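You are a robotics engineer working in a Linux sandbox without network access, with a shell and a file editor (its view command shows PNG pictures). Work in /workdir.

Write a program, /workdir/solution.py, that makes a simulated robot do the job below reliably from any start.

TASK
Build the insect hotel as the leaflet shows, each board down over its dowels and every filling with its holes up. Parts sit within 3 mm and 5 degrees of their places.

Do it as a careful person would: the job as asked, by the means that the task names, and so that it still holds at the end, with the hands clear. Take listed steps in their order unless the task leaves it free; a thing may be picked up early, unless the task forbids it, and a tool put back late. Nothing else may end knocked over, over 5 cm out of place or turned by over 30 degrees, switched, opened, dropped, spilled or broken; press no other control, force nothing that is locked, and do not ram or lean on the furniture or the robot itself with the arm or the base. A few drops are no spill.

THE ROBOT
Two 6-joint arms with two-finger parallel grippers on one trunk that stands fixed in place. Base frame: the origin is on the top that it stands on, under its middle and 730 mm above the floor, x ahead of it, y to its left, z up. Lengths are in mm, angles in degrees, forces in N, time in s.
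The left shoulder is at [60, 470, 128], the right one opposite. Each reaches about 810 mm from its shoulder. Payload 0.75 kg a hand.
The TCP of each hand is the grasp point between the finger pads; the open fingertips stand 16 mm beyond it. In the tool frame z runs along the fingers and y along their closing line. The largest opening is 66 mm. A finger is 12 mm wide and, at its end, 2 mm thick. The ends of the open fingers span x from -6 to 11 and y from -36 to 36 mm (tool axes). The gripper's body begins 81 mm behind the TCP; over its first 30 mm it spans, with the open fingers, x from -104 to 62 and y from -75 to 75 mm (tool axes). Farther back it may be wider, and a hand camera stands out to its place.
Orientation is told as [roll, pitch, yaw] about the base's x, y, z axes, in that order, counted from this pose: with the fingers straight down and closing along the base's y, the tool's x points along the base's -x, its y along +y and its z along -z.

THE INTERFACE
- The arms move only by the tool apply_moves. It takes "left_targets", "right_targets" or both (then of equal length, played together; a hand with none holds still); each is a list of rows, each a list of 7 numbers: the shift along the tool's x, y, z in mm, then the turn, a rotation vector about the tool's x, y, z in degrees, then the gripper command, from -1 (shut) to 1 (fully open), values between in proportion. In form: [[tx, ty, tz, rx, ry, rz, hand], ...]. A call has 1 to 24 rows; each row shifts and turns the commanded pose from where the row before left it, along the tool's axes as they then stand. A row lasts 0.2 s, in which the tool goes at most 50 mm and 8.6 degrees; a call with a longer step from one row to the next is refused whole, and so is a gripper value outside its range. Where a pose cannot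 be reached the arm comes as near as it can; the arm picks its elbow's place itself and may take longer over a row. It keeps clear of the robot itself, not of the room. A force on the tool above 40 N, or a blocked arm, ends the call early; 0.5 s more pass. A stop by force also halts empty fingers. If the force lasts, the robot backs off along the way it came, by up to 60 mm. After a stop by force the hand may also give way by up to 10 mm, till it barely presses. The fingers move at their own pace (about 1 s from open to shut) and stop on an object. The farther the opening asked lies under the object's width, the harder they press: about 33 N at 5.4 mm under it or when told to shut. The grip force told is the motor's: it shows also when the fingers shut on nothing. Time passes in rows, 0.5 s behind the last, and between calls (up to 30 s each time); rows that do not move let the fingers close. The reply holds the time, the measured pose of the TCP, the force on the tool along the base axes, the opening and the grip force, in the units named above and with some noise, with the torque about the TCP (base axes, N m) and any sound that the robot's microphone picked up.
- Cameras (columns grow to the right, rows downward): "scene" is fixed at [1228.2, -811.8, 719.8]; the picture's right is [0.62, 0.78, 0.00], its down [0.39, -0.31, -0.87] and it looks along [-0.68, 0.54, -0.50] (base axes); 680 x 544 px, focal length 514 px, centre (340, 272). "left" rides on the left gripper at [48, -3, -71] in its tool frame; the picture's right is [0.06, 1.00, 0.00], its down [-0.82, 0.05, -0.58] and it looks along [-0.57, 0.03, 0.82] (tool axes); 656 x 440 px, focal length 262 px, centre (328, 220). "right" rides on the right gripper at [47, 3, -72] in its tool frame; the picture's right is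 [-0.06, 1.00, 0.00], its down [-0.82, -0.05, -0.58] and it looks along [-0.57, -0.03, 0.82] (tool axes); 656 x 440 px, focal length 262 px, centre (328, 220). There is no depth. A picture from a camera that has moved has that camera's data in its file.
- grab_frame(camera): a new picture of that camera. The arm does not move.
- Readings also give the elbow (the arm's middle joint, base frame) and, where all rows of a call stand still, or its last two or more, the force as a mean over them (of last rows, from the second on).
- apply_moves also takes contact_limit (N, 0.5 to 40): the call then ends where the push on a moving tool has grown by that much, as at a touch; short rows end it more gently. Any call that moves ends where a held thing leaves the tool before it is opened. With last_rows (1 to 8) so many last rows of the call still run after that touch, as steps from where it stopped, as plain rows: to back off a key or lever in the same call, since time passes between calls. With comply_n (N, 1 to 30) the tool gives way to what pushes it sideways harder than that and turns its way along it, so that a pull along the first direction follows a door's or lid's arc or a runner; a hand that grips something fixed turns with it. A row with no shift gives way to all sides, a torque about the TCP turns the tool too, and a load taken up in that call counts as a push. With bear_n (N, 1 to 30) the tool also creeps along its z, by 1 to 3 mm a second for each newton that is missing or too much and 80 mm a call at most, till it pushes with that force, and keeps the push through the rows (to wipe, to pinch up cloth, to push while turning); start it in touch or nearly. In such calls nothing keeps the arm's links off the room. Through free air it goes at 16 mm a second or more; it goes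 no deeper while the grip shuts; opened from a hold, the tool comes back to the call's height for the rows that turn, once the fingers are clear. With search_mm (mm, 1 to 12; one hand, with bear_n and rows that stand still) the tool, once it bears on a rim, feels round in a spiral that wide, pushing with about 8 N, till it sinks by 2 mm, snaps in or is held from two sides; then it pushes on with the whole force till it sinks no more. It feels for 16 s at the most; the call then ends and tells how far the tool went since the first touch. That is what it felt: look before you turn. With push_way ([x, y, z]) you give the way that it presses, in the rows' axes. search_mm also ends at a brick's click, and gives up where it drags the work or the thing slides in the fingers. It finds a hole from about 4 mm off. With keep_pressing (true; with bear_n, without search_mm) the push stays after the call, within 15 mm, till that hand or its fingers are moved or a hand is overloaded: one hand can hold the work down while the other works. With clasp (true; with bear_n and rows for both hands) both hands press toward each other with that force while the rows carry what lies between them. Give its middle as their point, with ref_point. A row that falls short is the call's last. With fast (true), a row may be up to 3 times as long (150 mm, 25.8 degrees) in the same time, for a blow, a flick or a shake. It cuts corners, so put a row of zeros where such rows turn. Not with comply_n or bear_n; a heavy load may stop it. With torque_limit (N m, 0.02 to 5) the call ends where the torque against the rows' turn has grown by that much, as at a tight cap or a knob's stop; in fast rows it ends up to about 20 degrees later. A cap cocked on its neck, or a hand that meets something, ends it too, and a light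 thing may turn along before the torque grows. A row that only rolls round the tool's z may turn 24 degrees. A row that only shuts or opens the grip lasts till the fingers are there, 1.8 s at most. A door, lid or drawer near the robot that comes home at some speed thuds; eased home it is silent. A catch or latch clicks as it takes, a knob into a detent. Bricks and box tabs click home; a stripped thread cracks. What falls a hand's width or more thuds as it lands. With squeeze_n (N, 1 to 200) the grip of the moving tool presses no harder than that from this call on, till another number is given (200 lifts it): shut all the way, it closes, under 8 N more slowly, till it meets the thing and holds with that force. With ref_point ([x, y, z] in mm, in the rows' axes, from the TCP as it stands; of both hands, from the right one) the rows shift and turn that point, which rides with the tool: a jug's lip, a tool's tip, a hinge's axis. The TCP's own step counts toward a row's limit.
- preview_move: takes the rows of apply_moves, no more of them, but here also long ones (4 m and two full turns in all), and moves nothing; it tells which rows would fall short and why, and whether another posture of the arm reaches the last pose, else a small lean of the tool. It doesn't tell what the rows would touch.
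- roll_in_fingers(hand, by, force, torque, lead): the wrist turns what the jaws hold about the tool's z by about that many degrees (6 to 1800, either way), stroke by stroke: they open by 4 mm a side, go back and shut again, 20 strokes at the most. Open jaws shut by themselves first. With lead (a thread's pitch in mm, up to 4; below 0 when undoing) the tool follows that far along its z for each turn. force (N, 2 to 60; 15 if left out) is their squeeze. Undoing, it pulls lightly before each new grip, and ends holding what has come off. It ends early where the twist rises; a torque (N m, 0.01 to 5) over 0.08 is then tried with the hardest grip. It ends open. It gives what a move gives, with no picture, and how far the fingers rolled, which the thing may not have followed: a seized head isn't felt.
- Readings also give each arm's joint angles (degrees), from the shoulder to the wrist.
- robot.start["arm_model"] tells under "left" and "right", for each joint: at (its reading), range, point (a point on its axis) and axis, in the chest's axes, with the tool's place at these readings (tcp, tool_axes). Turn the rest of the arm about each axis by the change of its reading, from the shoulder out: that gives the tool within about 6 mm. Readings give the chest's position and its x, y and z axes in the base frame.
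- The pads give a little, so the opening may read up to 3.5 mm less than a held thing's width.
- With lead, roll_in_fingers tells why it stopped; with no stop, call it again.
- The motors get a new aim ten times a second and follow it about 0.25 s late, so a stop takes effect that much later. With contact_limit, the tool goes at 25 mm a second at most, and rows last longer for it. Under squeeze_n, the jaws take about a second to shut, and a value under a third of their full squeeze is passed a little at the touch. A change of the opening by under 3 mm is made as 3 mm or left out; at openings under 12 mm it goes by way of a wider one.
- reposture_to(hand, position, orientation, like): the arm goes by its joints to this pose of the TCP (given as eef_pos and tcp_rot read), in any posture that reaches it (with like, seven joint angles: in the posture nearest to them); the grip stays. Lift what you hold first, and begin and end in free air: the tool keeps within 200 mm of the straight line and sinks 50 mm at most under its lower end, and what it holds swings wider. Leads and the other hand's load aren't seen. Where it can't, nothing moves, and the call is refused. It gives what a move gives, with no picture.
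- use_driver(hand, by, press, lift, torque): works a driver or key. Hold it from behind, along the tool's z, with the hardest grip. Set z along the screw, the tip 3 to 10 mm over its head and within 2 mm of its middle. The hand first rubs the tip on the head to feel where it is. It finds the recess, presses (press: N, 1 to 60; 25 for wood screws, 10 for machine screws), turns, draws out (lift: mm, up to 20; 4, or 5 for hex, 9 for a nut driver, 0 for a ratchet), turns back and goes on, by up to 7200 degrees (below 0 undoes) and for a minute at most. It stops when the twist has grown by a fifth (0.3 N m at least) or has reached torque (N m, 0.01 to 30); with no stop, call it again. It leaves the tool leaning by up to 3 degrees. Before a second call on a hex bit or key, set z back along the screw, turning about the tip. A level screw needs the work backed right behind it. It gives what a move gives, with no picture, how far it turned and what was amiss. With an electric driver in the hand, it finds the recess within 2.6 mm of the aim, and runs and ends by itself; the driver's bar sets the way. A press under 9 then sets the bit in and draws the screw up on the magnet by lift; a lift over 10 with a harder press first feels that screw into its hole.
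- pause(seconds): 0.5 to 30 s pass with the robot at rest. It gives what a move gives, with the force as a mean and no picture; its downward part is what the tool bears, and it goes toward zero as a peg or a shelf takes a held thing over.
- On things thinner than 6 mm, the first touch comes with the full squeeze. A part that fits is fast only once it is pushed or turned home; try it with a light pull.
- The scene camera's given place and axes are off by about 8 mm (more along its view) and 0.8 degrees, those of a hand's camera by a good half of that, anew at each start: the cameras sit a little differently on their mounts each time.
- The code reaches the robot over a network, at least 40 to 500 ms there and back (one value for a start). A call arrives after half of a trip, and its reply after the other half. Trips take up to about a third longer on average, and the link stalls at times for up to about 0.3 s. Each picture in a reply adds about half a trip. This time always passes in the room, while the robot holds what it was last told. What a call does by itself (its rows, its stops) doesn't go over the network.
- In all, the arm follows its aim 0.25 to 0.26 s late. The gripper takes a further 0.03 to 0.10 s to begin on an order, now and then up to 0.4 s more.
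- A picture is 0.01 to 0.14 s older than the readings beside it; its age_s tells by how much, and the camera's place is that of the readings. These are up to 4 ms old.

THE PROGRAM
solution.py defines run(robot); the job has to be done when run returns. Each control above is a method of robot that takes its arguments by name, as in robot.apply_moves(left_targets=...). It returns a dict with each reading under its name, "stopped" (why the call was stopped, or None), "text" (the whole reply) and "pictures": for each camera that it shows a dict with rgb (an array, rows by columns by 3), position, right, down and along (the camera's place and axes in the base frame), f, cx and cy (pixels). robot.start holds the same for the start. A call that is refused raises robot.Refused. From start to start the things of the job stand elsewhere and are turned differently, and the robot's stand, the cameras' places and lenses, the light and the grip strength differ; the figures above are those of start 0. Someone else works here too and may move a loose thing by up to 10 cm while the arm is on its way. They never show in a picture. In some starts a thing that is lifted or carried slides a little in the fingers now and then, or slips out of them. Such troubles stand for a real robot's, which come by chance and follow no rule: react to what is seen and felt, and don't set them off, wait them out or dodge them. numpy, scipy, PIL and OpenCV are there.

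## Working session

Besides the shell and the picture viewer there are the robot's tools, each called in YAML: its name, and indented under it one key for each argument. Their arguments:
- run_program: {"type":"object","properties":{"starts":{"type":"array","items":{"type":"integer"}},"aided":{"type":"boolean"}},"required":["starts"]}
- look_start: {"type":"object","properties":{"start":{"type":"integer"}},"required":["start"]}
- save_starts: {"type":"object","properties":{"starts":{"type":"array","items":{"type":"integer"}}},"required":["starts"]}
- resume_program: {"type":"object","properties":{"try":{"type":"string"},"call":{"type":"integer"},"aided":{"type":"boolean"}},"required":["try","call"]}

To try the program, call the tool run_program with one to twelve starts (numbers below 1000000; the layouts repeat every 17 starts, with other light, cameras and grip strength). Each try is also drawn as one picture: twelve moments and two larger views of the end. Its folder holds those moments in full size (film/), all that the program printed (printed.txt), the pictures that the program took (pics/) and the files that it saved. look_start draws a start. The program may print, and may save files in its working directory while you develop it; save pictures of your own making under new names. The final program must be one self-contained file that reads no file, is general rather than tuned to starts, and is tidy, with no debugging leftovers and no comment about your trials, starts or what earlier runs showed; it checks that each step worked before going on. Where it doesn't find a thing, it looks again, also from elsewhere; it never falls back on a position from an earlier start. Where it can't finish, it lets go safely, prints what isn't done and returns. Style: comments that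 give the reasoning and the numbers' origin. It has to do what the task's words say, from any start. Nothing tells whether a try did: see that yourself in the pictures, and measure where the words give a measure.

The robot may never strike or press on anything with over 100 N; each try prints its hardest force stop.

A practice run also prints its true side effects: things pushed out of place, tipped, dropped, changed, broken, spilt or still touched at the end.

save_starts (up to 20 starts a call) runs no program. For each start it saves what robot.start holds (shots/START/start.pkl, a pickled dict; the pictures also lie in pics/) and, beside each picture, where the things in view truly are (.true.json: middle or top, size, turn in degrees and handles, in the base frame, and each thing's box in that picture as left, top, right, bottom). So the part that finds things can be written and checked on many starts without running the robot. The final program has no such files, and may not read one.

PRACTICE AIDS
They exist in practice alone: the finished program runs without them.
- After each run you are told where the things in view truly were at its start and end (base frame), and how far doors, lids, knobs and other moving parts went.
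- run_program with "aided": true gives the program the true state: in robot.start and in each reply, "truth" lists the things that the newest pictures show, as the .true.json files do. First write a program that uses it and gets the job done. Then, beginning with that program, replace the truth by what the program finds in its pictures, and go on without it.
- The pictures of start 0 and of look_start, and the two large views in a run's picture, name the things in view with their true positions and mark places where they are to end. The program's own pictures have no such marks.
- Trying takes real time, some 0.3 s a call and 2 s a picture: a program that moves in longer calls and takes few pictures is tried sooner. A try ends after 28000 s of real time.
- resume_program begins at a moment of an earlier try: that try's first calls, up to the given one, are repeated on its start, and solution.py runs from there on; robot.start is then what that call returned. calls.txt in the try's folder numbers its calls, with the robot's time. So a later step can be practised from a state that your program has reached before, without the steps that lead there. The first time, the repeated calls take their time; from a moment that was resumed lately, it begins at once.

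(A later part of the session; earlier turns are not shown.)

```bash
cd /workdir; cat src/50_move.py src/55_plan.py
```

```text
# ---------------------------------------------------------------------------------------------
# Moving an arm
# ---------------------------------------------------------------------------------------------

# Friction lets each joint trail its command by about this many degrees, whichever way it turns.
PLAY = np.array([0.22, 1.25, 0.55, 0.35, 0.45, 0.3])
# How stiff the joints are, in N mm a degree.
STIFFNESS = np.array([750, 3200, 3000, 200, 600, 200])
# The gripper's body as the task describes it, and the post in the middle of the robot.
OUTLINE = rectangle(166, 150) - [21, 0]
BODY = np.array([(*p, z) for a, b in zip(OUTLINE, np.roll(OUTLINE, 1, 0)) for p, _ in strokes(a, b, 9) for z in (-81, -111)]
                + grid(np.linspace(-104, 62, 9), np.linspace(-75, 75, 9), -81))
CORNERS = np.array(grid((-104, 62), (-75, 75), -81) + grid((-1.4, 8.3), (0,), 16.7))
POST = Thing(Shape([prism(circle(52, 8), 0, 110, 'finger'), prism(circle(25, 8), 0, 900, 'finger', step=300)]), np.eye(4))


def finger_cloud():
    """Points all over a finger: its blade tapers from the carriage to the tip."""
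    tip, root = np.array(FINGER_HULLS[0])[[0, 1, 3, 2]], np.array(FINGER_HULLS[0])[[4, 5, 7, 6]]
    rings = [tip + k * (root - tip) for k in (0, 0.08, 0.17, 0.28, 0.4, 0.55, 0.7, 0.85, 1)]
    carriage = [(x, y, z) for x in (-24, 0, 23) for y in (5, 20, 34) for z in (-50, -68)] + [(23, 28, -40)]
    return np.concatenate(rings + [(r + np.roll(r, 1, 0)) / 2 for r in rings] + [carriage])


FINGER = finger_cloud()


def hand_points(gap):
    return np.concatenate([BODY, *both_fingers(FINGER, gap)])


class Trouble(Exception):
    """A step did not work."""


class Arm:
    """One arm, moved in true coordinates: its readings are corrected by what its camera saw."""

    def __init__(self, robot, side):
        self.robot, self.side = robot, side
        self.offsets = np.zeros(6)          # true joint angles minus read ones
        self.mount = MOUNT[side].copy()     # true place of the camera on the tool
        self.fingers = None                 # the fit of the fingers that this place rests on
        self.balance = np.zeros(3)          # this camera's colour cast
        self.way = np.zeros(6)              # the way in which each joint turned last
        self.gap = WIDE                     # commanded opening
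        self.held = None                    # the thing in the fingers, posed in the tool's frame
        self.read(robot.start)
        self.aim = self.q.copy()            # commanded joint angles
        self.told_mount = inv(self.T) @ camera_pose(robot.start['pictures'][side])

    def read(self, reply):
        # The pose is told ten times as finely as the joint angles, so they are derived from it.
        R = rot('ZYX', reply[self.side + '_tcp_rot'][::-1]) @ DOWN
        self.q = joints(self.side, pose(reply[self.side + '_eef_pos'], R))
        self.opening = reply[self.side + '_opening']
        self.force = np.array(reply[self.side + '_ft_force'])

    # --- What the arm can do ---

    def pose_at(self, q):
        return limb(self.side, q + self.offsets)[2]

    def joints_for(self, T):
        return joints(self.side, T) - self.offsets

    @property
    def T(self):
        return self.pose_at(self.q)

    def heading(self, point):
        return bearing(np.asarray(point)[:2] - SHOULDER[self.side][:2])

    def strain(self, T, slack=0):
        """How awkward one or many tool poses are; infinite beyond a joint's range or under the bench top."""
        q = self.joints_for(T)
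        low = (T[..., 2, :3] @ CORNERS.T).min(-1) + T[..., 2, 3]
        fine = ((LOWEST - slack < q) & (q < HIGHEST + slack)).all(-1) & (low > 1 - 2 * slack) & (outreach(q) > 110 - 4 * slack)
        stretched = np.maximum(LOWEST + 14 - q, 0)[..., [2, 4]].sum(-1)
        return np.where(fine, stretched + 0.04 * abs(q[..., [3, 5]]).sum(-1), np.inf)

    def reaches(self, T, slack=0):
        return np.isfinite(self.strain(T, slack))

    def clearance(self, q, things, gap=None, load=False):
        """The least distance of hand, links and, if asked, the held thing from the things and the bench."""
        elbow, wrist, T = limb(self.side, q + self.offsets)
        points = hand_points(self.gap or self.opening if gap is None else gap)
        if load and self.held:
            points = np.r_[points, place(self.held.T, self.held.shape.edges[::3, 0])]
        points = place(T, points)
        # The links as balls. The upper arm runs straight up to its crank, 60 mm behind the elbow.
        crank = SHOULDER[self.side] + 300 * rot('ZY', (q + self.offsets)[:2])[:, 2]
        balls = np.concatenate([np.linspace(SHOULDER[self.side], crank, 12)[3:], np.linspace(elbow, wrist, 8),
                                np.linspace(wrist, T[:3, 3], 5)[1:2]])
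        radii = np.array([28] * 7 + [45, 50, 58, 45] + [35] * 5 + [42, 42])
        return min(points[:, 2].min(), -depth_in(things, points).max(), (-depth_in(things, balls, 90) - radii).min())

    # --- Moves ---

    def send(self, aims, **options):
        """Commands these joint angles one after the other."""
        rows, here = [], limb(self.side, self.aim)[2]
        for aim in aims:
            size = twist_to(here, limb(self.side, aim)[2])
            # A row may go 50 mm and 8.6 degrees.
            parts = int(max(norm(size[:3]) / 44, norm(size[3:]) / 7.5, abs(aim - self.aim).max() / 9)) + 1
            for q in np.linspace(self.aim, aim, parts + 1)[1:]:
                there = limb(self.side, q)[2]
                rows.append([*map(float, offset(here, there)), float(2 * self.gap / WIDE - 1)])
                here = there
            self.aim = np.array(aim)
        for first in range(0, len(rows), 24):
            try:
                reply = self.robot.apply_moves(**{self.side + '_targets': rows[first:first + 24]}, **options)
                self.read(reply)
                stopped = reply['stopped'] or ('out of reach' if 'out of reach' in reply['text'] else None)
            except self.robot.Refused as refusal:
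                stopped = f'refused: {refusal}'
            if stopped:
                self.way, self.aim = np.zeros(6), self.q.copy()
                raise Trouble(f'the {self.side} arm stopped: {stopped}')

    def follow(self, path, rest=1, tie=1.0, push=None):
        """Leads the joints along a path, commanding each ahead by its play and by what a push needs.

        Rows are relative, so in free air this share of the miss at the end is taken to be the command's.
        """
        aims, last = [], self.q
        for q in path:
            self.way = np.where(abs(q - last) > 0.02, np.sign(q - last), self.way)
            if not aims and tie and abs(last + PLAY * self.way - self.aim).max() > 0.1:
                aims.append(last + PLAY * self.way)
            aims.append(q + PLAY * self.way + (0 if push is None else self.bend(q, push)))
            last = q
        self.send(aims + aims[-1:] * rest)
        self.aim = self.aim + tie * (self.q + PLAY * self.way - self.aim)

    def levers(self, q):
        """How far each joint moves the fingertips, in mm a degree."""
        return np.array([place(self.pose_at(q + 0.1 * e), TIP) - place(self.pose_at(q), TIP) for e in np.eye(6)]) / 0.1

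    def bend(self, q, force):
        """How far the joints give way when the tool pushes with this force."""
        return np.degrees(self.levers(q)) @ force / STIFFNESS

    def veer(self, shift):
        """A joint step for a small shift sideways. It spares shoulder and elbow, whose play would lift the hand."""
        return np.linalg.pinv(self.levers(self.q)[:, :2].T * [1, 0, 0, 1, 1, 0]) @ shift[:2]

    def line(self, A, B, step):
        twist = twist_to(A, B)
        n = int(max(norm(twist[:3]) / step, norm(twist[3:]) / (step / 5))) + 1
        return [self.joints_for(twisted(A, twist * (i + 1) / n)) for i in range(n)]

    def swing(self, a, b):
        twist = twist_to(self.pose_at(a), self.pose_at(b))
        n = int(max(norm(twist[:3]) / 36, norm(twist[3:]) / 6.3, abs(b - a).max() / 8)) + 1
        return list(np.linspace(a, b, n + 1)[1:])

    def slide(self, T, step=12.0, **options):
        """Goes straight to a pose."""
        if not self.reaches(T, 8):
            raise Trouble(f'the {self.side} arm does not reach')
        self.follow(self.line(self.T, T, step), **options)

    def ascent(self, T, height):
        """Joint angles for lifting the tool; where the reach ends, the whole arm turns up about its shoulder."""
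        path = [self.joints_for(T)]
        for z in np.linspace(0, height, int(height / 15) + 2)[1:]:
            if self.reaches(shifted(T, z * Z), 4):
                path.append(self.joints_for(shifted(T, z * Z)))
            else:
                short = T[2, 3] + z - self.pose_at(path[-1])[2, 3]
                path.append(path[-1] - np.eye(6)[1] * np.degrees(short / norm((T[:3, 3] - SHOULDER[self.side])[:2])))
        return path[1:]

    def above(self, T, height):
        return self.pose_at(self.ascent(T, height)[-1])

    def rise(self, height):
        self.follow(self.ascent(self.T, height))

    def raised(self, q, angle):
        """The whole arm turned up about its shoulder, but with the wrist kept away from the waist's axis."""
        up = q - angle * np.eye(6)[1]
        out = max(min(outreach(q), 150) - outreach(up), 0) * rot('Z', q[0] + self.offsets[0]) @ X
        return np.clip(np.r_[self.joints_for(shifted(self.pose_at(up), out))[:3], q[3:]], LOWEST - 8, HIGHEST + 8)

    def travel(self, T, things, rest=2):
        """Swings to a pose, with the arm raised on the way by as much as it takes to stay clear."""
        a, b = self.q, self.joints_for(T)
        margin = min(25, self.clearance(a, things, load=True) - 1, self.clearance(b, things, load=True) - 1)
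        routes = []
        for lift in (0, 4, 8, 14, 22, 32, 45, 60):
            stops = [a, b] if lift == 0 else [a, self.raised(a, lift), self.raised(b, lift), b]
            path = [q for u, v in zip(stops, stops[1:]) for q in self.swing(u, v)]
            routes.append((min(self.clearance(q, things, load=True) for q in path), path))
            if routes[-1][0] >= margin:
                break
        room, path = max(routes, key=lambda route: route[0])
        if room < min(margin, 3) - 3:
            raise Trouble(f'no clear way for the {self.side} arm')
        self.follow(path, rest)

    def settle(self, T, within, tries):
        """Comes to rest exactly at a pose, with every joint's play taken up for going on downward.

        As on a machine tool, each try backs off and comes in alike, so the last miss can be taken off.
        A small miss is as much chance as bias, and only half of it is.
        """
        goal = self.joints_for(T)
        going = self.joints_for(shifted(T, -10 * Z)) - goal
        way = np.where(abs(going) > 0.05, np.sign(going), np.where(self.way == 0, 1, self.way))
        back = way * (0.15 + 0.35 * PLAY)
        for attempt in range(tries):
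            if self.miss(T) < within and (self.way == way).all():
                break
            self.follow([goal - back, goal - back, goal - back / 2, goal], rest=2, tie=0.5 if attempt else 0.8)

    def miss(self, T):
        """How far the held thing's foot, or else the fingertips, are from where T puts them; height counts less."""
        points = place(self.held.T, self.held.shape.foot) if self.held else TIP[None]
        return norm((place(self.T, points) - place(T, points)) * [1, 1, 0.25], axis=1).max()

    def sink(self, depth, step=6.0):
        """Goes straight down from a settled pose for as long as the tool follows; tells whether it got there."""
        start, lead = self.T, self.aim - self.q
        for down in np.linspace(0, depth, math.ceil(depth / step) + 1)[1:]:
            aim = self.joints_for(shifted(start, -down * Z)) + lead
            self.send([(self.aim + aim) / 2, aim, aim])
            # The arm yields about 1.5 mm to each newton, and scatters by 1 mm in free air.
            if self.T[2, 3] - (start[2, 3] - down) > 4.5:
                return False
        return True

    def relax(self):
        """Takes the strain out of the arm, so that it does not spring when it lets go."""
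        self.send([self.q])
        self.way = np.zeros(6)

    def grip(self, gap, **options):
        self.gap = gap
        self.send([self.aim], **options)

    # --- Pictures ---

    def snap(self):
        """A picture, and the joint readings that go with it."""
        picture = self.robot.grab_frame(camera=self.side)['pictures'][self.side]
        self.q = joints(self.side, camera_pose(picture) @ inv(self.told_mount))
        return picture, self.q, self.opening

    def view(self, picture, q, opening):
        T = self.pose_at(q)
        view = View(picture, T @ self.mount, self.balance)
        for hull in FINGER_HULLS:
            for points in both_fingers(hull, opening):
                view.hide(place(T, points))
        return view

    def look(self):
        return self.view(*self.snap())

    def vantage(self, target, distance, things, swing=0, tilt=0, spin=0):
        """The pose nearest to the wish from which the target shows just above the fingertips."""
        wishes = itertools.product((0, 8, 16, 24, 32, 40), (1, 0.6, 0.2), (1, 1.25, 1.6, 2))
        for more, part, times in sorted(wishes, key=lambda w: w[0] + 30 * (1 - w[1]) + 60 * (w[2] - 1)):
            R = rot('ZYZ', (self.heading(target) + part * swing, 180 - tilt - more, spin))
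            T = pose(target - R @ place(self.mount, times * distance * unit((0, -0.25, 1))), R)
            if self.reaches(T, -4) and self.clearance(self.joints_for(T), things, load=True) > 25:
                return T
        return None


# ---------------------------------------------------------------------------------------------
# Planning. The arms reach the whole bench only with the hand leaning outward, so a part may have to
# be put down and taken anew on its way, and the hotel is drawn towards the arm that works on it.
# ---------------------------------------------------------------------------------------------

def let_go_height(kind):
    """The fingers have no room in a cell, so a filling is let go when it is at least this far in."""
    return 0 if kind in BOARDS else 28 if kind == 'log' else 22


class Grips:
    """The ways to pinch a kind of part: tool poses T in its frame, with widths and costs.

    Those that can put it into the hotel have a family; within one they differ only by the part's symmetry.
    """

    def __init__(self, kind):
        size, rows, families = SIZES[kind], [], {}
        frames = [rot('Z', yaw) for yaw in range(0, 360, 15 if kind in ROUND else 90)]
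        for R in frames + ([] if kind in ROUND else [rot('X', 90), rot('X', -90)]):
            length, width, height = size if kind in ROUND else abs(size @ R).round(1)
            if width > WIDE - 1.5:
                continue
            middle = pose(size[2] / 2 * Z, R)
            for tilt, depth in itertools.product(range(-180, 180, 10), (14, 27)):
                way = rot('Y', -tilt) @ -Z
                inside = 0.5 / max(abs(way[0]) / length, abs(way[2]) / height)
                tip = -way * max(inside - depth, 0)
                if kind in ROUND:
                    tip[0] = 3 * way[0]     # past the axis, or the fingers would squeeze it out
                rows.append((middle @ tool(tip, 0, tilt), width, 10 + 0.4 * norm(tip), -1))
            if R[2, 2] > 0.5 and (kind not in BOARDS or width == THICK):
                for tilt, x, depth, cost in self.pinches(kind, length):
                    tip = np.array([x + (kind in ROUND) * tilt / 15, 0, height / 2 - depth])
                    family = families.setdefault((width, tilt, cost), len(families))
                    rows.append((middle @ tool(tip, 0, tilt), width, 0.3 * abs(tilt - 20) + cost, family))
        self.T, self.width, self.cost, self.family = map(np.array, zip(*rows))

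    @staticmethod
    def pinches(kind, length):
        """How to pinch a part's top: with what tilt, how far from its middle, how deep, and at what cost."""
        for tilt in range(0, 46, 5):
            if kind in BOARDS:
                # So near to its end that the camera sees that end down to its foot.
                near = min(min(34, 40 - tilt / 3) - length / 2, 0)
                yield from [(tilt, near, 15, 0), (tilt, near - 10, 15, 8), (tilt, near - 4, 9, 12)]
            else:
                yield from [(tilt, 0, 10, 0)] + [(tilt, -12, 10, 14)] * bool(kind not in ROUND and length > 30)


GRIPS = {kind: Grips(kind) for kind in SIZES}
# At the end of its reach the hand may come at a part a little askew: the closing fingers square it.
SKEWS = np.array([0, 5, -5, 10, -10, 15, -15, 21, -21])
SKEWED = np.array([twisted(np.eye(4), np.r_[0, 0, 0, skew, 0, 0], TIP) for skew in SKEWS])


def open_for(width):
    """The boards stand close together; the leaflet's thin card is known least well."""
    return min(WIDE, width + (11 if width == THICK else 16 if width > THICK else 40))


def put_strain(arm, kind, T, slack=0):
    """The strain of lowering a part into the hotel, for the tool poses at which it would sit."""
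    return np.maximum(*(arm.strain(shifted(T, lift * Z), slack) for lift in (let_go_height(kind), 70)))


@functools.cache
def fitting_grips(n):
    """The grips with which the hand has room among the earlier parts when it puts in the nth."""
    (kind, goal), grips = GOALS[n], GRIPS[GOALS[n][0]]
    earlier = [Thing(hotel_shape([Thing(SHAPES[kind], T) for kind, T in GOALS[:n]]), np.eye(4))]
    hands = shifted(goal, let_go_height(kind) * Z) @ grips.T
    return [g for g in np.flatnonzero(grips.family >= 0)
            if depth_in(earlier, place(hands[g], hand_points(grips.width[g] + 10))).max() < -2]


def put_costs(arm, n, hotel, things):
    """The cost of putting in the nth part by each grip, with the hotel at this pose among these things."""
    (kind, goal), fit = GOALS[n], fitting_grips(n)
    hands, costs = hotel @ goal @ GRIPS[kind].T, np.full(len(GRIPS[kind].T), np.inf)
    costs[fit] = put_strain(arm, kind, hands[fit])
    tall = [thing for thing in things if thing.kind not in SIZES and thing.kind != 'mat']
    for g in np.flatnonzero(np.isfinite(costs)):
        room = arm.clearance(arm.joints_for(shifted(hands[g], let_go_height(kind) * Z)), tall, WIDE)
        costs[g] += np.inf if room < 8 else max(20 - room, 0)
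    return costs


class Move:
    """A part is taken by a grip, with a skew, and put at T: in the hotel if this is its last move."""

    def __init__(self, part, cost, grip, skew, T, last):
        self.part, self.cost, self.grip, self.skew, self.T, self.last = part, cost, grip, skew, T, last


class Planner:
    """Finds a part's way to its goal, by way of resting poses at some free spots if need be."""

    def __init__(self, arm, part, goal, at_goal, spots, things):
        self.arm, self.part, self.goal, self.things = arm, part, goal, things
        self.grips = grips = GRIPS[part.kind]
        self.twins = np.where(grips.family[:, None] == grips.family, at_goal, np.inf).argmin(1)
        self.rests = np.array([flat(*spot[:2], yaw, spot[2]) @ stance.rests[0] for spot in spots for stance in STANCES
                               if stance.kind == part.kind for yaw in range(0, 360, 20)]).reshape(-1, 4, 4)
        at_rest = np.full((len(self.rests), len(grips.T)), np.inf)
        for costs, rest in zip(at_rest, self.rests):
            level = abs(grips.T[:, :3, 1] @ rest[2, :3]) < 0.1
            holds = rest @ grips.T[level]
            costs[level] = (arm.strain(shifted(holds, -4 * Z)) + arm.strain(holds, -3)
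                            + grips.cost[level] + 30 * (1 - rest[2, 2]))
        # Working back from the goal: the cost of going on from each resting pose and grip, with so many moves to come.
        self.onward = [np.where(grips.family[self.twins] == grips.family, at_goal[self.twins], np.inf)[None]]
        for _ in range(3):
            self.onward.append(at_rest + (at_rest + self.onward[-1].min(0, initial=np.inf)).min(1)[:, None])
        self.known = {}

    def room(self, T, g):
        return self.arm.clearance(self.arm.joints_for(T), self.things, open_for(self.grips.width[g]))

    def leads_on(self, rest, g, moves):
        if not np.isfinite(self.onward[moves][rest, g]) or self.room(self.rests[rest] @ self.grips.T[g], g) < 5:
            return False
        if (rest, moves) not in self.known:
            self.known[rest, moves] = self.cheapest(self.rests[rest], moves - 1)
        return self.known[rest, moves] is not None

    def cheapest(self, T, moves):
        """The best move from this pose after which so many more are needed, or None."""
        grips, best = self.grips, None
        picks = (T @ grips.T)[:, None] @ SKEWED
        # Fingers that close at a slant have to lever the part off the bench.
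        totals = (self.arm.strain(picks) + 1.5 * abs(SKEWS) + 40 * abs(picks[..., 2, 1]) + 1000 * moves
                  + (grips.cost + self.onward[moves].min(0, initial=np.inf))[:, None])
        for g, k in zip(*np.unravel_index(np.argsort(totals, None)[:500], totals.shape)):
            limit = best.cost if best else np.inf
            if totals[g, k] >= limit:
                break
            fingers = place(picks[g, k], np.concatenate(both_fingers(FINGER, open_for(grips.width[g]))))
            if depth_in([Thing(self.part.shape, T)], fingers).max() > -min(2, (WIDE - grips.width[g]) / 3):
                continue
            room = self.room(picks[g, k], g)
            cost = totals[g, k] + 5 * max(6 - room, 0)
            if room > 1.2 and cost < limit:
                if moves == 0:
                    best = Move(self.part, cost, g, k, self.goal @ grips.T[self.twins[g]] @ inv(grips.T[g]), True)
                for rest in np.argsort(self.onward[moves][:, g])[:12] if moves else ():
                    if self.leads_on(rest, g, moves):
                        best = Move(self.part, cost, g, k, self.rests[rest], False)
                        break
        return best

    def first_move(self):
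        return next(filter(None, (self.cheapest(self.part.T, moves) for moves in range(4))), None)


class Floor:
    """The bench from above: how far each point is from the things and from the bench's edge."""

    def __init__(self, centre, bench, things, overhang):
        self.plan = Plan(centre, 640, 5)
        taken = np.zeros(self.plan.xy.shape[:2], np.uint8)
        for thing in things:
            for solid in thing.shape.solids:
                self.paint(taken, place(thing.T, solid.points))
        for shoulder in SHOULDER.values():
            self.paint(taken, circle(110, 16, shoulder[:2]))
        top = self.paint(np.zeros_like(taken), bench)
        self.room = np.minimum(self.distance(1 - taken), self.distance(top) - self.distance(1 - top) + overhang)

    def paint(self, image, points):
        return cv2.fillConvexPoly(image, cv2.convexHull(self.plan.cells(points).round().astype(np.int32)), 1)

    def distance(self, mask):
        return self.plan.cell * cv2.distanceTransform(mask, cv2.DIST_L2, 5) - self.plan.cell / 2

    def routes(self, T, outline, turning):
        """The poses to which an outline at T can be dragged, the cost of getting there, and each one's forerunner.

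        The floor's centre is the point that it turns about. The grid has steps of 10 mm, which cost 10,
        and of 7.5 degrees, whose cost is given.
        """
        centre, steps, yaws = self.plan.corner + 640, np.arange(-36, 37), np.arange(48) * 7.5
        rim = np.array([p for a, b in zip(outline, np.roll(outline, 1, 0)) for p, _ in strokes(a, b, 10)] + list(outline))
        turned = np.array([twisted(T, np.r_[0, 0, 0, 0, 0, yaw], np.r_[centre, 0]) for yaw in yaws])
        room = np.full((48, 73, 73), np.inf)
        for layer, P in zip(room, turned):
            for column, row in self.plan.cells(place(P, np.c_[rim, 0 * rim[:, 0]])).round().astype(int):
                np.minimum(layer, self.room[row - 72:row + 73:2, column - 72:column + 73:2], out=layer)
        free = np.pad(room[:, 1:-1, 1:-1] >= min(5, room[0, 36, 36]), ((0, 0), (1, 1), (1, 1)))
        number, nodes = np.cumsum(free).reshape(free.shape) - 1, np.argwhere(free)
        toll, links = 1 + (np.maximum(25 - room[free], 0) / 6)**2, []
        for step in itertools.product((-1, 0, 1), repeat=3):
            other = tuple(((nodes + step) % free.shape).T)
            here = np.flatnonzero(free[other])
            links.append((norm(np.multiply(step, (turning, 10, 10))) * toll[number[other][here]], here, number[other][here]))
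        lengths, sources, ends = map(np.concatenate, zip(*links))
        cost, before = dijkstra(csr_matrix((lengths, (sources, ends)), (len(nodes),) * 2),
                                indices=number[0, 36, 36], return_predecessors=True)
        poses = turned[nodes[:, 0]]
        poses[:, :2, 3] += 10 * steps[nodes[:, :0:-1]]
        return poses, cost + 10 * toll, before


def hotel_handles(built):
    """Where the hotel can be held for dragging, as (tool pose, width, cost): by two dowels or by a wall."""
    handles = []
    for a, b in itertools.permutations(bare_dowels(built), 2):
        if norm(a - b) < 51:
            for tilt in range(0, 56, 5):
                tip = np.r_[(a + b) / 2 + tilt / 30 * unit(b - a)[::-1] * [1, -1], THICK + 2 + tilt / 12]
                handles.append((tool(tip, bearing(b - a) - 90, tilt), norm(a - b) + 6))
    for part in built[:len(WALLS)]:
        length, _, height = SIZES[part.kind]
        for x, heading, tilt in itertools.product((-0.28, 0, 0.28) if length > 100 else (0,), (0, 180), range(0, 46, 5)):
            handles.append((part.T @ tool(np.array([x * length, 0, height - 15]), heading, tilt), THICK))
    hotel = [Thing(hotel_shape(built), np.eye(4))]
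    return [(T, width, 0.1 * norm(T[:2, 3] - MIDDLE[:2]) - 10 * T[2, 2] + 500 * (width != THICK)) for T, width in handles
            if depth_in(hotel, place(T, hand_points(open_for(width)))).max() < -1.6]


def leaflet_handles():
    """The card is pinched by its faces, at its top edge."""
    return [(pose(R=rot('Y', -30)) @ tool(np.array([-1.5, y, 277]), heading, tilt), 3.0, 0.2 * abs(y) + 0.2 * abs(tilt))
            for y in range(-180, 181, 30) for heading in (90, -90) for tilt in range(-30, 46, 15)]
```

```bash
cd /workdir; sed -n 1,370p src/60_job.py
```

```text
# ---------------------------------------------------------------------------------------------
# The job
# ---------------------------------------------------------------------------------------------

class Job:
    def __init__(self, robot):
        self.robot = robot
        self.left, self.right = Arm(robot, 'left'), Arm(robot, 'right')
        self.arm = self.right       # the arm at work; the other one is parked
        self.hotel = self.leaflet = None
        self.mats, self.loose = [], []
        self.built = []             # the parts that are in place, posed in the hotel's frame
        self.todo = list(range(len(GOALS)))
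        self.lost = None            # where a part was last before it went missing
        self.leaflet_home = None    # set while the leaflet is pushed aside
        self.failures = 0           # of the step at hand

    def scene(self, *without):
        things = [self.hotel, self.leaflet, POST, *self.mats, *self.loose]
        return [thing for thing in things if thing and thing not in without]

    def middle(self):
        return place(self.hotel.T, MIDDLE)

    # --- Getting to know the bench ---

    def high(self, arm, heading, radius=400):
        """A pose above everything on the bench, with the upper arm upright."""
        return tool(SHOULDER[arm.side] * [1, 1, 0] + rot('Z', heading) @ (radius, 0, 315), heading, -4)

    def park(self, arm):
        T = self.high(arm, 15 if arm is self.left else -15, 330)
        if norm(arm.T[:3, 3] - T[:3, 3]) > 50:
            arm.travel(T, self.scene(), rest=0)

    def use(self, arm):
        self.park(self.left if arm is self.right else self.right)
        self.arm = arm

    def sight(self, arm, shot, guess=None):
        """The hotel as one picture shows it, in the form that calibrate takes."""
        view = arm.view(*shot)
        if guess is None:
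            fit = find_base(view, (450, 0))
        else:
            fit = refit(self.hotel, [view], self.scene(), (8, 8, 8, 2, 2, 2))
        return (arm, shot[1], inv(view.T) @ fit.T, fit.info) if fit.share > 0.5 and fit.count > 100 else None

    def prepare(self):
        """Finds the back board, learns from it how arms and cameras truly stand, and maps the bench."""
        arms, shots, sightings = [self.right, self.left], [], []
        for arm in arms:
            arm.rise(max(1, 330 - arm.T[2, 3]))
            for aside in (0, -14, 14, -28, 28):
                arm.travel(self.high(arm, arm.heading((450, 0)) + aside), [POST])
                shots.append((arm, arm.snap()))
                arm.fingers = fit_fingers(shots[-1][1][0], MOUNT[arm.side], arm.opening)
                arm.mount = inv(arm.fingers.T)
                arm.balance = colour_cast(arm.view(*shots[-1][1]), (450, 0))
                sighting = self.sight(*shots[-1])
                if sighting:
                    sightings.append(sighting)
                    break
            else:
                raise Trouble('the back board is not to be seen')
            self.park(arm)
        self.hotel = Thing(BARE, calibrate(arms, sightings, arm.pose_at(sighting[1]) @ arm.mount @ sighting[2]), 'hotel')
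        picture = self.robot.grab_frame(camera='scene')['pictures']['scene']
        room = View(picture, camera_pose(picture))
        room.balance = colour_cast(room, self.middle())
        views = [arm.view(*shot) for arm, shot in shots]
        T, score = find_leaflet(views + [room], pose(self.middle() - 170 * X), 300, 90)
        self.leaflet = Thing(LEAFLET, T, 'leaflet')
        for arm in arms[::-1]:
            # Views that differ in distance, direction and wrist angles tell the joints' offsets apart.
            for distance, swing, tilt, spin in ((330, 40, 10, 0), (200, 50, 25, 0), (170, 0, 35, 25), (200, -50, 25, 0),
                                                (330, -40, 10, 0), (300, 0, 40, -25)):
                T = arm.vantage(self.middle(), distance, self.scene() + self.clutter(), swing, tilt, spin)
                if T is not None:
                    arm.travel(T, self.scene() + self.clutter())
                    shots.append((arm, arm.snap()))
                    sightings += filter(None, [self.sight(*shots[-1], self.hotel.T)])
            # In the mean of the pictures the fingers stand out against an even ground.
            pictures = [shot[0] for owner, shot in shots if owner is arm]
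            mean = dict(pictures[0], rgb=np.mean([picture['rgb'] for picture in pictures], 0))
            arm.fingers = fit_fingers(mean, MOUNT[arm.side], arm.opening)
            self.hotel.T = calibrate(arms, sightings, self.hotel.T)
            if arm is self.left:
                self.park(arm)
        views = [arm.view(*shot) for arm, shot in shots]
        self.places = spot_mats(views + [room], self.middle())
        self.leaflet.T = find_leaflet(views, T, *((60, 6) if score > 12 else (300, 90)))[0]

    def clutter(self):
        """Stands in for parts that have not been found yet: none is higher than this slab."""
        return [Thing(Shape([prism(rectangle(2000, 2000), 0, 70, 'bench', step=2000)]), flat(0, 0, 0))]

    def missing(self, kinds):
        counts = Counter(GOALS[n][0] for n in self.todo if GOALS[n][0] in kinds)
        return counts - Counter(part.kind for part in self.loose)

    def search(self, centre, kinds, mat=None):
        """Looks over the bench round a place, from ever more sides, till no part of these kinds is missing."""
        arm, views = min(self.left, self.right, key=lambda arm: norm(centre - SHOULDER[arm.side])), []
        self.use(arm)
        looks = [(-60, 110, -15), (-60, -110, 15), (70, -100, -30), (70, 100, 30), (-130, 0, 0), (140, 0, 0),
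                 (0, 190, 40), (0, -190, -40), (-20, 30, 70), (-20, -30, -70)]
        for count, (beyond, aside, swing) in enumerate(looks, 1):
            target = centre * [1, 1, 0] + rot('Z', arm.heading(centre)) @ (beyond, aside, 30)
            T = arm.vantage(target, 330 if count < 9 else 250, self.scene() + self.clutter(), swing)
            if T is not None:
                arm.travel(T, self.scene() + self.clutter())
                views.append(arm.look())
            if count < 4 or count % 2 or not views:
                continue
            if mat is not None and (found := find_mat(views, centre, mat)):
                self.mats.append(found)
                mat, centre = None, found.T[:3, 3]
            # More pictures may tell better, so all parts there are read anew.
            near = [part for part in self.loose if part.kind in kinds and norm(part.T[:3, 3] - centre) < 260]
            self.loose = [part for part in self.loose if part not in near]
            stances = [stance for stance in STANCES if stance.upright or stance.kind not in BOARDS or count > 6]
            for part in survey(views, self.missing(kinds), self.scene(), centre, 270, stances) + near:
                if self.missing(kinds)[part.kind] and all(overlap(part, other) < 4 for other in self.loose):
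                    reading = Reading(part.kind, part.T, views, self.scene())
                    if reading.count < 25 or reading.share > 0.5:
                        self.loose.append(part)
            if not self.missing(kinds):
                break

    def explore(self):
        """Finds the parts on their mats."""
        self.search(self.places[0], BOARDS, RACK)
        self.search(self.places[1], SIZES.keys() - BOARDS.keys(), TRAY)
        self.places.append(self.middle())
        self.measure_bench()

    def measure_bench(self):
        """The two mats lie along the bench, which reaches at least as far as things and arms stand on it."""
        points = np.concatenate([place(thing.T, thing.shape.solids[0].points)[:, :2] for thing in self.scene()]
                                + [circle(100, 12, shoulder[:2]) for shoulder in SHOULDER.values()])
        axes = rot('Z', bearing(self.places[1] - self.places[0]))[:2, :2]
        self.bench = np.array(list(itertools.product(*np.sort(points @ axes, 0)[[0, -1]].T))) @ axes.T

    def find(self, kind):
        """Searches for a missing part: where it was last, where the parts stood, then all round."""
        ring = [centre + np.r_[way, 0] for centre in self.places[:2] for way in circle(220, 4)]
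        mats = self.places[:2] if kind in BOARDS else self.places[1::-1]
        for centre in ([] if self.lost is None else [self.lost]) + mats + [self.middle()] + ring:
            self.search(centre, SIZES)
            if any(part.kind == kind for part in self.loose):
                return
        raise Trouble(f'no {kind} is to be found')

    def locate(self, thing):
        """Finds the hotel or the leaflet anew."""
        centre = place(thing.T, thing.shape.solids[0].centre)
        for arm, distance, swing in itertools.product((self.arm, self.left, self.right), (300, 420), (0, 35, -35)):
            T = arm.vantage(centre, distance + 100 * (thing is self.leaflet), self.scene() + self.clutter(), swing)
            if T is None or self.arm.held:
                continue
            self.use(arm)
            arm.gap = WIDE
            arm.travel(T, self.scene() + self.clutter())
            if thing is self.leaflet:
                T, score = find_leaflet([arm.look()], thing.T, 130, 21)
                found = score > 12
            else:
                fit = hunt(thing, arm.look(), self.scene())
                T, found = fit.T, fit.share > 0.5 and fit.count > 40
            if found:
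                thing.T = T
                return
        raise Trouble(f'the {thing.kind} is not to be found')

    # --- Taking and putting down ---

    def review(self, arm, thing, neighbours):
        """Measures a thing, and if asked those next to it, from where the hand is now."""
        view = arm.look()
        if thing is self.leaflet:
            thing.T = find_leaflet([view], thing.T, 100, 6)[0]
            return
        lean = 0.7 if thing.kind not in SIZES or thing.kind in BOARDS else 2.5
        fit = refit(thing, [view], self.scene(), (4, 4, 3, lean, lean, 3), 2, 0.4 * (thing in self.loose))
        mistaken = any(overlap(Thing(thing.shape, fit.T), other) > 4.5 for other in self.loose if other is not thing)
        if fit.share < 0.45 or fit.count < 20 or mistaken:
            if thing in self.loose:
                self.loose.remove(thing)
                self.lost = thing.T[:3, 3]
            raise Trouble(f'the {thing.kind} is not where it was')
        thing.T = fit.T
        if thing in self.loose:
            T = righted(Reading(thing.kind, fit.T, [view], self.scene(thing)), [view], self.scene(thing)).thing.T
            if T[:3, 2] @ fit.T[:3, 2] < 0.5:
                thing.T = T
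                raise Trouble(f'the {thing.kind} has its holes elsewhere')
        for other in self.loose if neighbours else ():
            if other is not thing and norm(other.T[:3, 3] - thing.T[:3, 3]) < 110:
                fit = Fit(other, [view], self.scene(), (4, 4, 3, 1, 1, 2))
                if fit.share > 0.6 and fit.count > 30:
                    other.T = fit.T

    def seize(self, arm, thing, grip, width):
        """Shuts the fingers on a thing, with the tool at this pose in the thing's frame."""
        self.use(arm)
        arm.gap = open_for(width)
        top = max(place(thing.T, solid.points)[:, 2].max() for solid in thing.shape.solids)
        over = min(top - place(thing.T @ grip, TIP)[2], 35) + 8
        for height in (over + 65, over + 12):
            arm.travel(arm.above(thing.T @ grip, height), self.scene())
            self.review(arm, thing, height > over + 20)
            T = thing.T @ grip
            if not arm.reaches(T, 6) or arm.clearance(arm.joints_for(T), self.scene()) < -2.5:
                raise Trouble(f'the {thing.kind} needs another grip')
        arm.settle(arm.above(T, over), 1.2, 3)
        arm.slide(T, 8, tie=0.5)
        arm.settle(T, 1.5, 2)
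        # Reeds in a card sleeve are not to be crushed.
        arm.grip(0, squeeze_n=18 if thing.kind == 'reeds' else 200)
        if not max(width - 4.5, 1.5) < arm.opening < width + 3:
            raise Trouble(f'the fingers missed the {thing.kind}')

    def take(self, arm, part, g, k):
        grips = GRIPS[part.kind]
        self.seize(arm, part, grips.T[g] @ SKEWED[k], grips.width[g])
        # The fingers centre and square the part; only the misses in their own plane remain.
        miss = offset(part.T @ grips.T[g] @ SKEWED[k], arm.T) * [1, 0, 1, 0, 1, 0]
        self.loose.remove(part)
        arm.held = Thing(CLOSE_UP[part.kind], inv(nudged(grips.T[g], miss)), part.kind)
        arm.rise(90)

    def watch(self, arm, spread):
        """Measures how the held part lies in the fingers; gives the picture and the part as it shows there."""
        view = arm.look()
        part = Thing(arm.held.shape, arm.T @ arm.held.T, arm.held.kind)
        # It can slide and swing between the pads, but hardly move across them.
        normal = abs(arm.held.T[1, :3])
        fit = refit(part, [view], self.scene(), spread * np.r_[3 - 2 * normal, 1 + 3 * normal], 3 / spread, 0.4)
        if fit.share < 0.4 and fit.count > 25:
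            raise Trouble(f'the {part.kind} does not show in the fingers as it should')
        part.T, arm.held.T = fit.T, inv(arm.T) @ fit.T
        return view, part

    def let_go(self, arm):
        arm.relax()
        arm.grip(min(WIDE, arm.opening + 10))
        arm.held = None

    def spots(self, arm, part):
        """Some free and level places within easy reach, at which a part can be put down."""
        things = [thing for thing in self.scene(part) if thing.kind != 'mat']
        floor, need = Floor(SHOULDER[arm.side], self.bench, things, -5), SIZES[part.kind].max() / 2 + 14
        points = np.pad(floor.plan.xy, ((0, 0), (0, 0), (0, 1)), constant_values=MAT / 2)
        on_mat = np.zeros(floor.room.shape, np.uint8)
        for mat in self.mats:
            floor.paint(on_mat, place(mat.T, mat.shape.foot))
        level = np.maximum(floor.distance(on_mat), floor.distance(1 - on_mat)) > need
        points[..., 2] = MAT * on_mat
        worth = np.minimum(floor.room, need + 60) - 0.2 * abs(norm(points - SHOULDER[arm.side] * [1, 1, 0], axis=2) - 440)
        # Pine shows better against a mat than against the bench.
        worth += 50 * on_mat
        worth[~level | (floor.room < need + 10)] = -np.inf
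        found = []
        while len(found) < 4 and np.isfinite(worth.max()):
            found.append(points[np.unravel_index(worth.argmax(), worth.shape)])
            worth[norm(points - found[-1], axis=2) < 90] = -np.inf
        return found

    def set_down(self, arm, T):
        """Puts the held part down on the bench at this pose."""
        arm.travel(arm.above(T @ inv(arm.held.T), 70), self.scene())
        self.watch(arm, 1)
        arm.slide(shifted(T, 12 * Z) @ inv(arm.held.T))
        arm.settle(shifted(T, 10 * Z) @ inv(arm.held.T), 1.5, 2)
        arm.sink(26, 4)
        part = Thing(SHAPES[arm.held.kind], shifted(T, [0, 0, (arm.T @ arm.held.T)[2, 3] - T[2, 3]]), arm.held.kind)
        self.let_go(arm)
        self.loose.append(part)
        arm.rise(70)

    # --- Building ---

    def entry(self, kind, goal):
        """The small shift at which a part passes its neighbours with the most room, and how high they are."""
        edges = SHAPES[kind].edges[:, 0]
        rim = place(goal, np.r_[edges[edges[:, 2] < 1], SHAPES[kind].foot]) + 40 * Z
        near = [part for part in self.built if depth_in([part], rim).max() > -7]
        shifts = np.pad(Plan((0, 0), 4, 0.25).xy.reshape(-1, 1, 2), ((0, 0), (0, 0), (0, 1)))
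        crowding = 0.03 * norm(shifts[:, 0], axis=1)
        for part in near:
            crowding += np.exp(depth_in([part], (rim + shifts).reshape(-1, 3)).reshape(len(shifts), -1).max(1) / 1.2)
        return shifts[crowding.argmin(), 0], max([SIZES[part.kind][2] for part in near], default=0)

    def track(self, view, hiding, anew=True):
        """Places the hotel by a picture in which these things may hide some of it.

        While the arm keeps its posture, the hotel can only slide; that helps where little of it shows.
        """
        things = self.scene() + hiding
        fit = refit(self.hotel, [view], things, (2, 2, 1.5, 0.4, 0.4, 0.7) if anew else (1.5, 1.5, 0.12, 0.06, 0.06, 0.6))
        if fit.share < 0.6:
            other = hunt(self.hotel, view, things)
            if other.share * min(other.count, fit.count) > (fit.share + 0.08) * fit.count:
                fit = other
        if fit.share < 0.3:
            raise Trouble('the hotel is not where it was')
        self.hotel.T = fit.T

    def aim(self, arm, touched=False, anew=False):
        """Measures the held part and the hotel in one picture; gives the height of the part's foot over the floor."""
        view, part = self.watch(arm, 1 if touched or anew else 0.2)
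        self.track(view, [part], anew)
        return place(inv(self.hotel.T) @ part.T, part.shape.foot)[:, 2].max() - THICK

    def holding(self, arm, T, shift=0):
        """The tool pose that brings the held part to this pose in the hotel's frame."""
        return self.hotel.T @ shifted(T, shift * np.ones(3)) @ inv(arm.held.T)

    def peck(self, arm, T, top, bottom, tries):
        """Lowers the held part upright. The arm scatters by about as much as the fit allows, so it may take some tries."""
        for attempt in range(tries):
            feel = rot('Z', 137.5 * attempt) @ X * 0.15 * max(attempt - 2, 0)
            arm.slide(self.holding(arm, T, (top + 2) * Z))
            self.aim(arm, touched=attempt > 0)
            arm.settle(self.holding(arm, T, top * Z + feel), 0.4, 4)
            if arm.sink(top - bottom) and self.aim(arm, touched=True) < bottom + 6:
                return True
        return False

    def lean_in(self, arm, goal):
        """Starts a filling in its cell, where it has half a millimetre to spare.

        It dips in with one corner, is drawn against the two walls there and rights itself as it goes down.
        That works best towards the robot, so that place is kept free till the last.
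        """
        kind, cell = arm.held.kind, 33 * np.sign(goal[:3, 3]) * [1, 1, 0]
        shoulder = place(inv(self.hotel.T), SHOULDER[arm.side])
        free = [GOALS[n][1][:3, 3] for n in self.todo if GOALS[n][0] == kind and norm(GOALS[n][1][:3, 3] - cell) < 27]
        spot = min(free, key=lambda spot: norm(spot - shoulder))
        corner = np.sign(spot - cell + 0.001 * (shoulder - cell)) * [1, 1, 0]
        start = shifted(goal, spot - goal[:3, 3] + 0.5 * corner)

        def at(lift, lean, twist=0):
            T = twisted(start, np.r_[lift * Z - 2.5 * corner, lean * np.cross(Z, corner)], cell + 27 * corner + THICK * Z)
            return self.holding(arm, twisted(T, np.r_[0, 0, 0, 0, 0, twist]))

        for attempt, twist in enumerate((0, 0, 0.8, -0.8, 0)):
            arm.slide(at(61, 3.5, twist))
            self.aim(arm, touched=attempt > 0)
            arm.settle(at(57, 3.5, twist), 0.8, 3)
            arm.sink(max((arm.T - at(51.5, 3.5))[2, 3], 1))
            way = self.hotel.T[:3, :3] @ corner
            lead = arm.q - arm.joints_for(at(52, 3.5, twist)) + arm.veer(3.2 * way)
            # A little wriggling of the wrist finds the right turn. The hotel would slide at some 1.5 N.
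            path = [arm.joints_for(at(52 - 1.2 * k, 3.5 - 0.3 * k, twist)) + lead + 1.5 * wriggle * np.eye(6)[5]
                    for k, wriggle in zip((0, 0, 0, *range(1, 11)), (0, 0, 0, 0, 1, 1, -1, -1, 1, 1, -1, -1, 0))]
            arm.follow(path, rest=2, tie=0, push=0.3 * way)
            if self.aim(arm, touched=True) < 47:
                return True
            arm.relax()
        return False

    def start_in(self, arm, goal):
        """Lowers the held part past its neighbours' rims, and a board then over its dowels; tells whether it went."""
        kind, hover = arm.held.kind, arm.above(self.holding(arm, goal, 64 * Z), 22)
        # From a little further back the camera sees much more of the hotel.
        back = shifted(hover, -45 * unit(hover[:3, 0] * [-1, -1, 0]))
```

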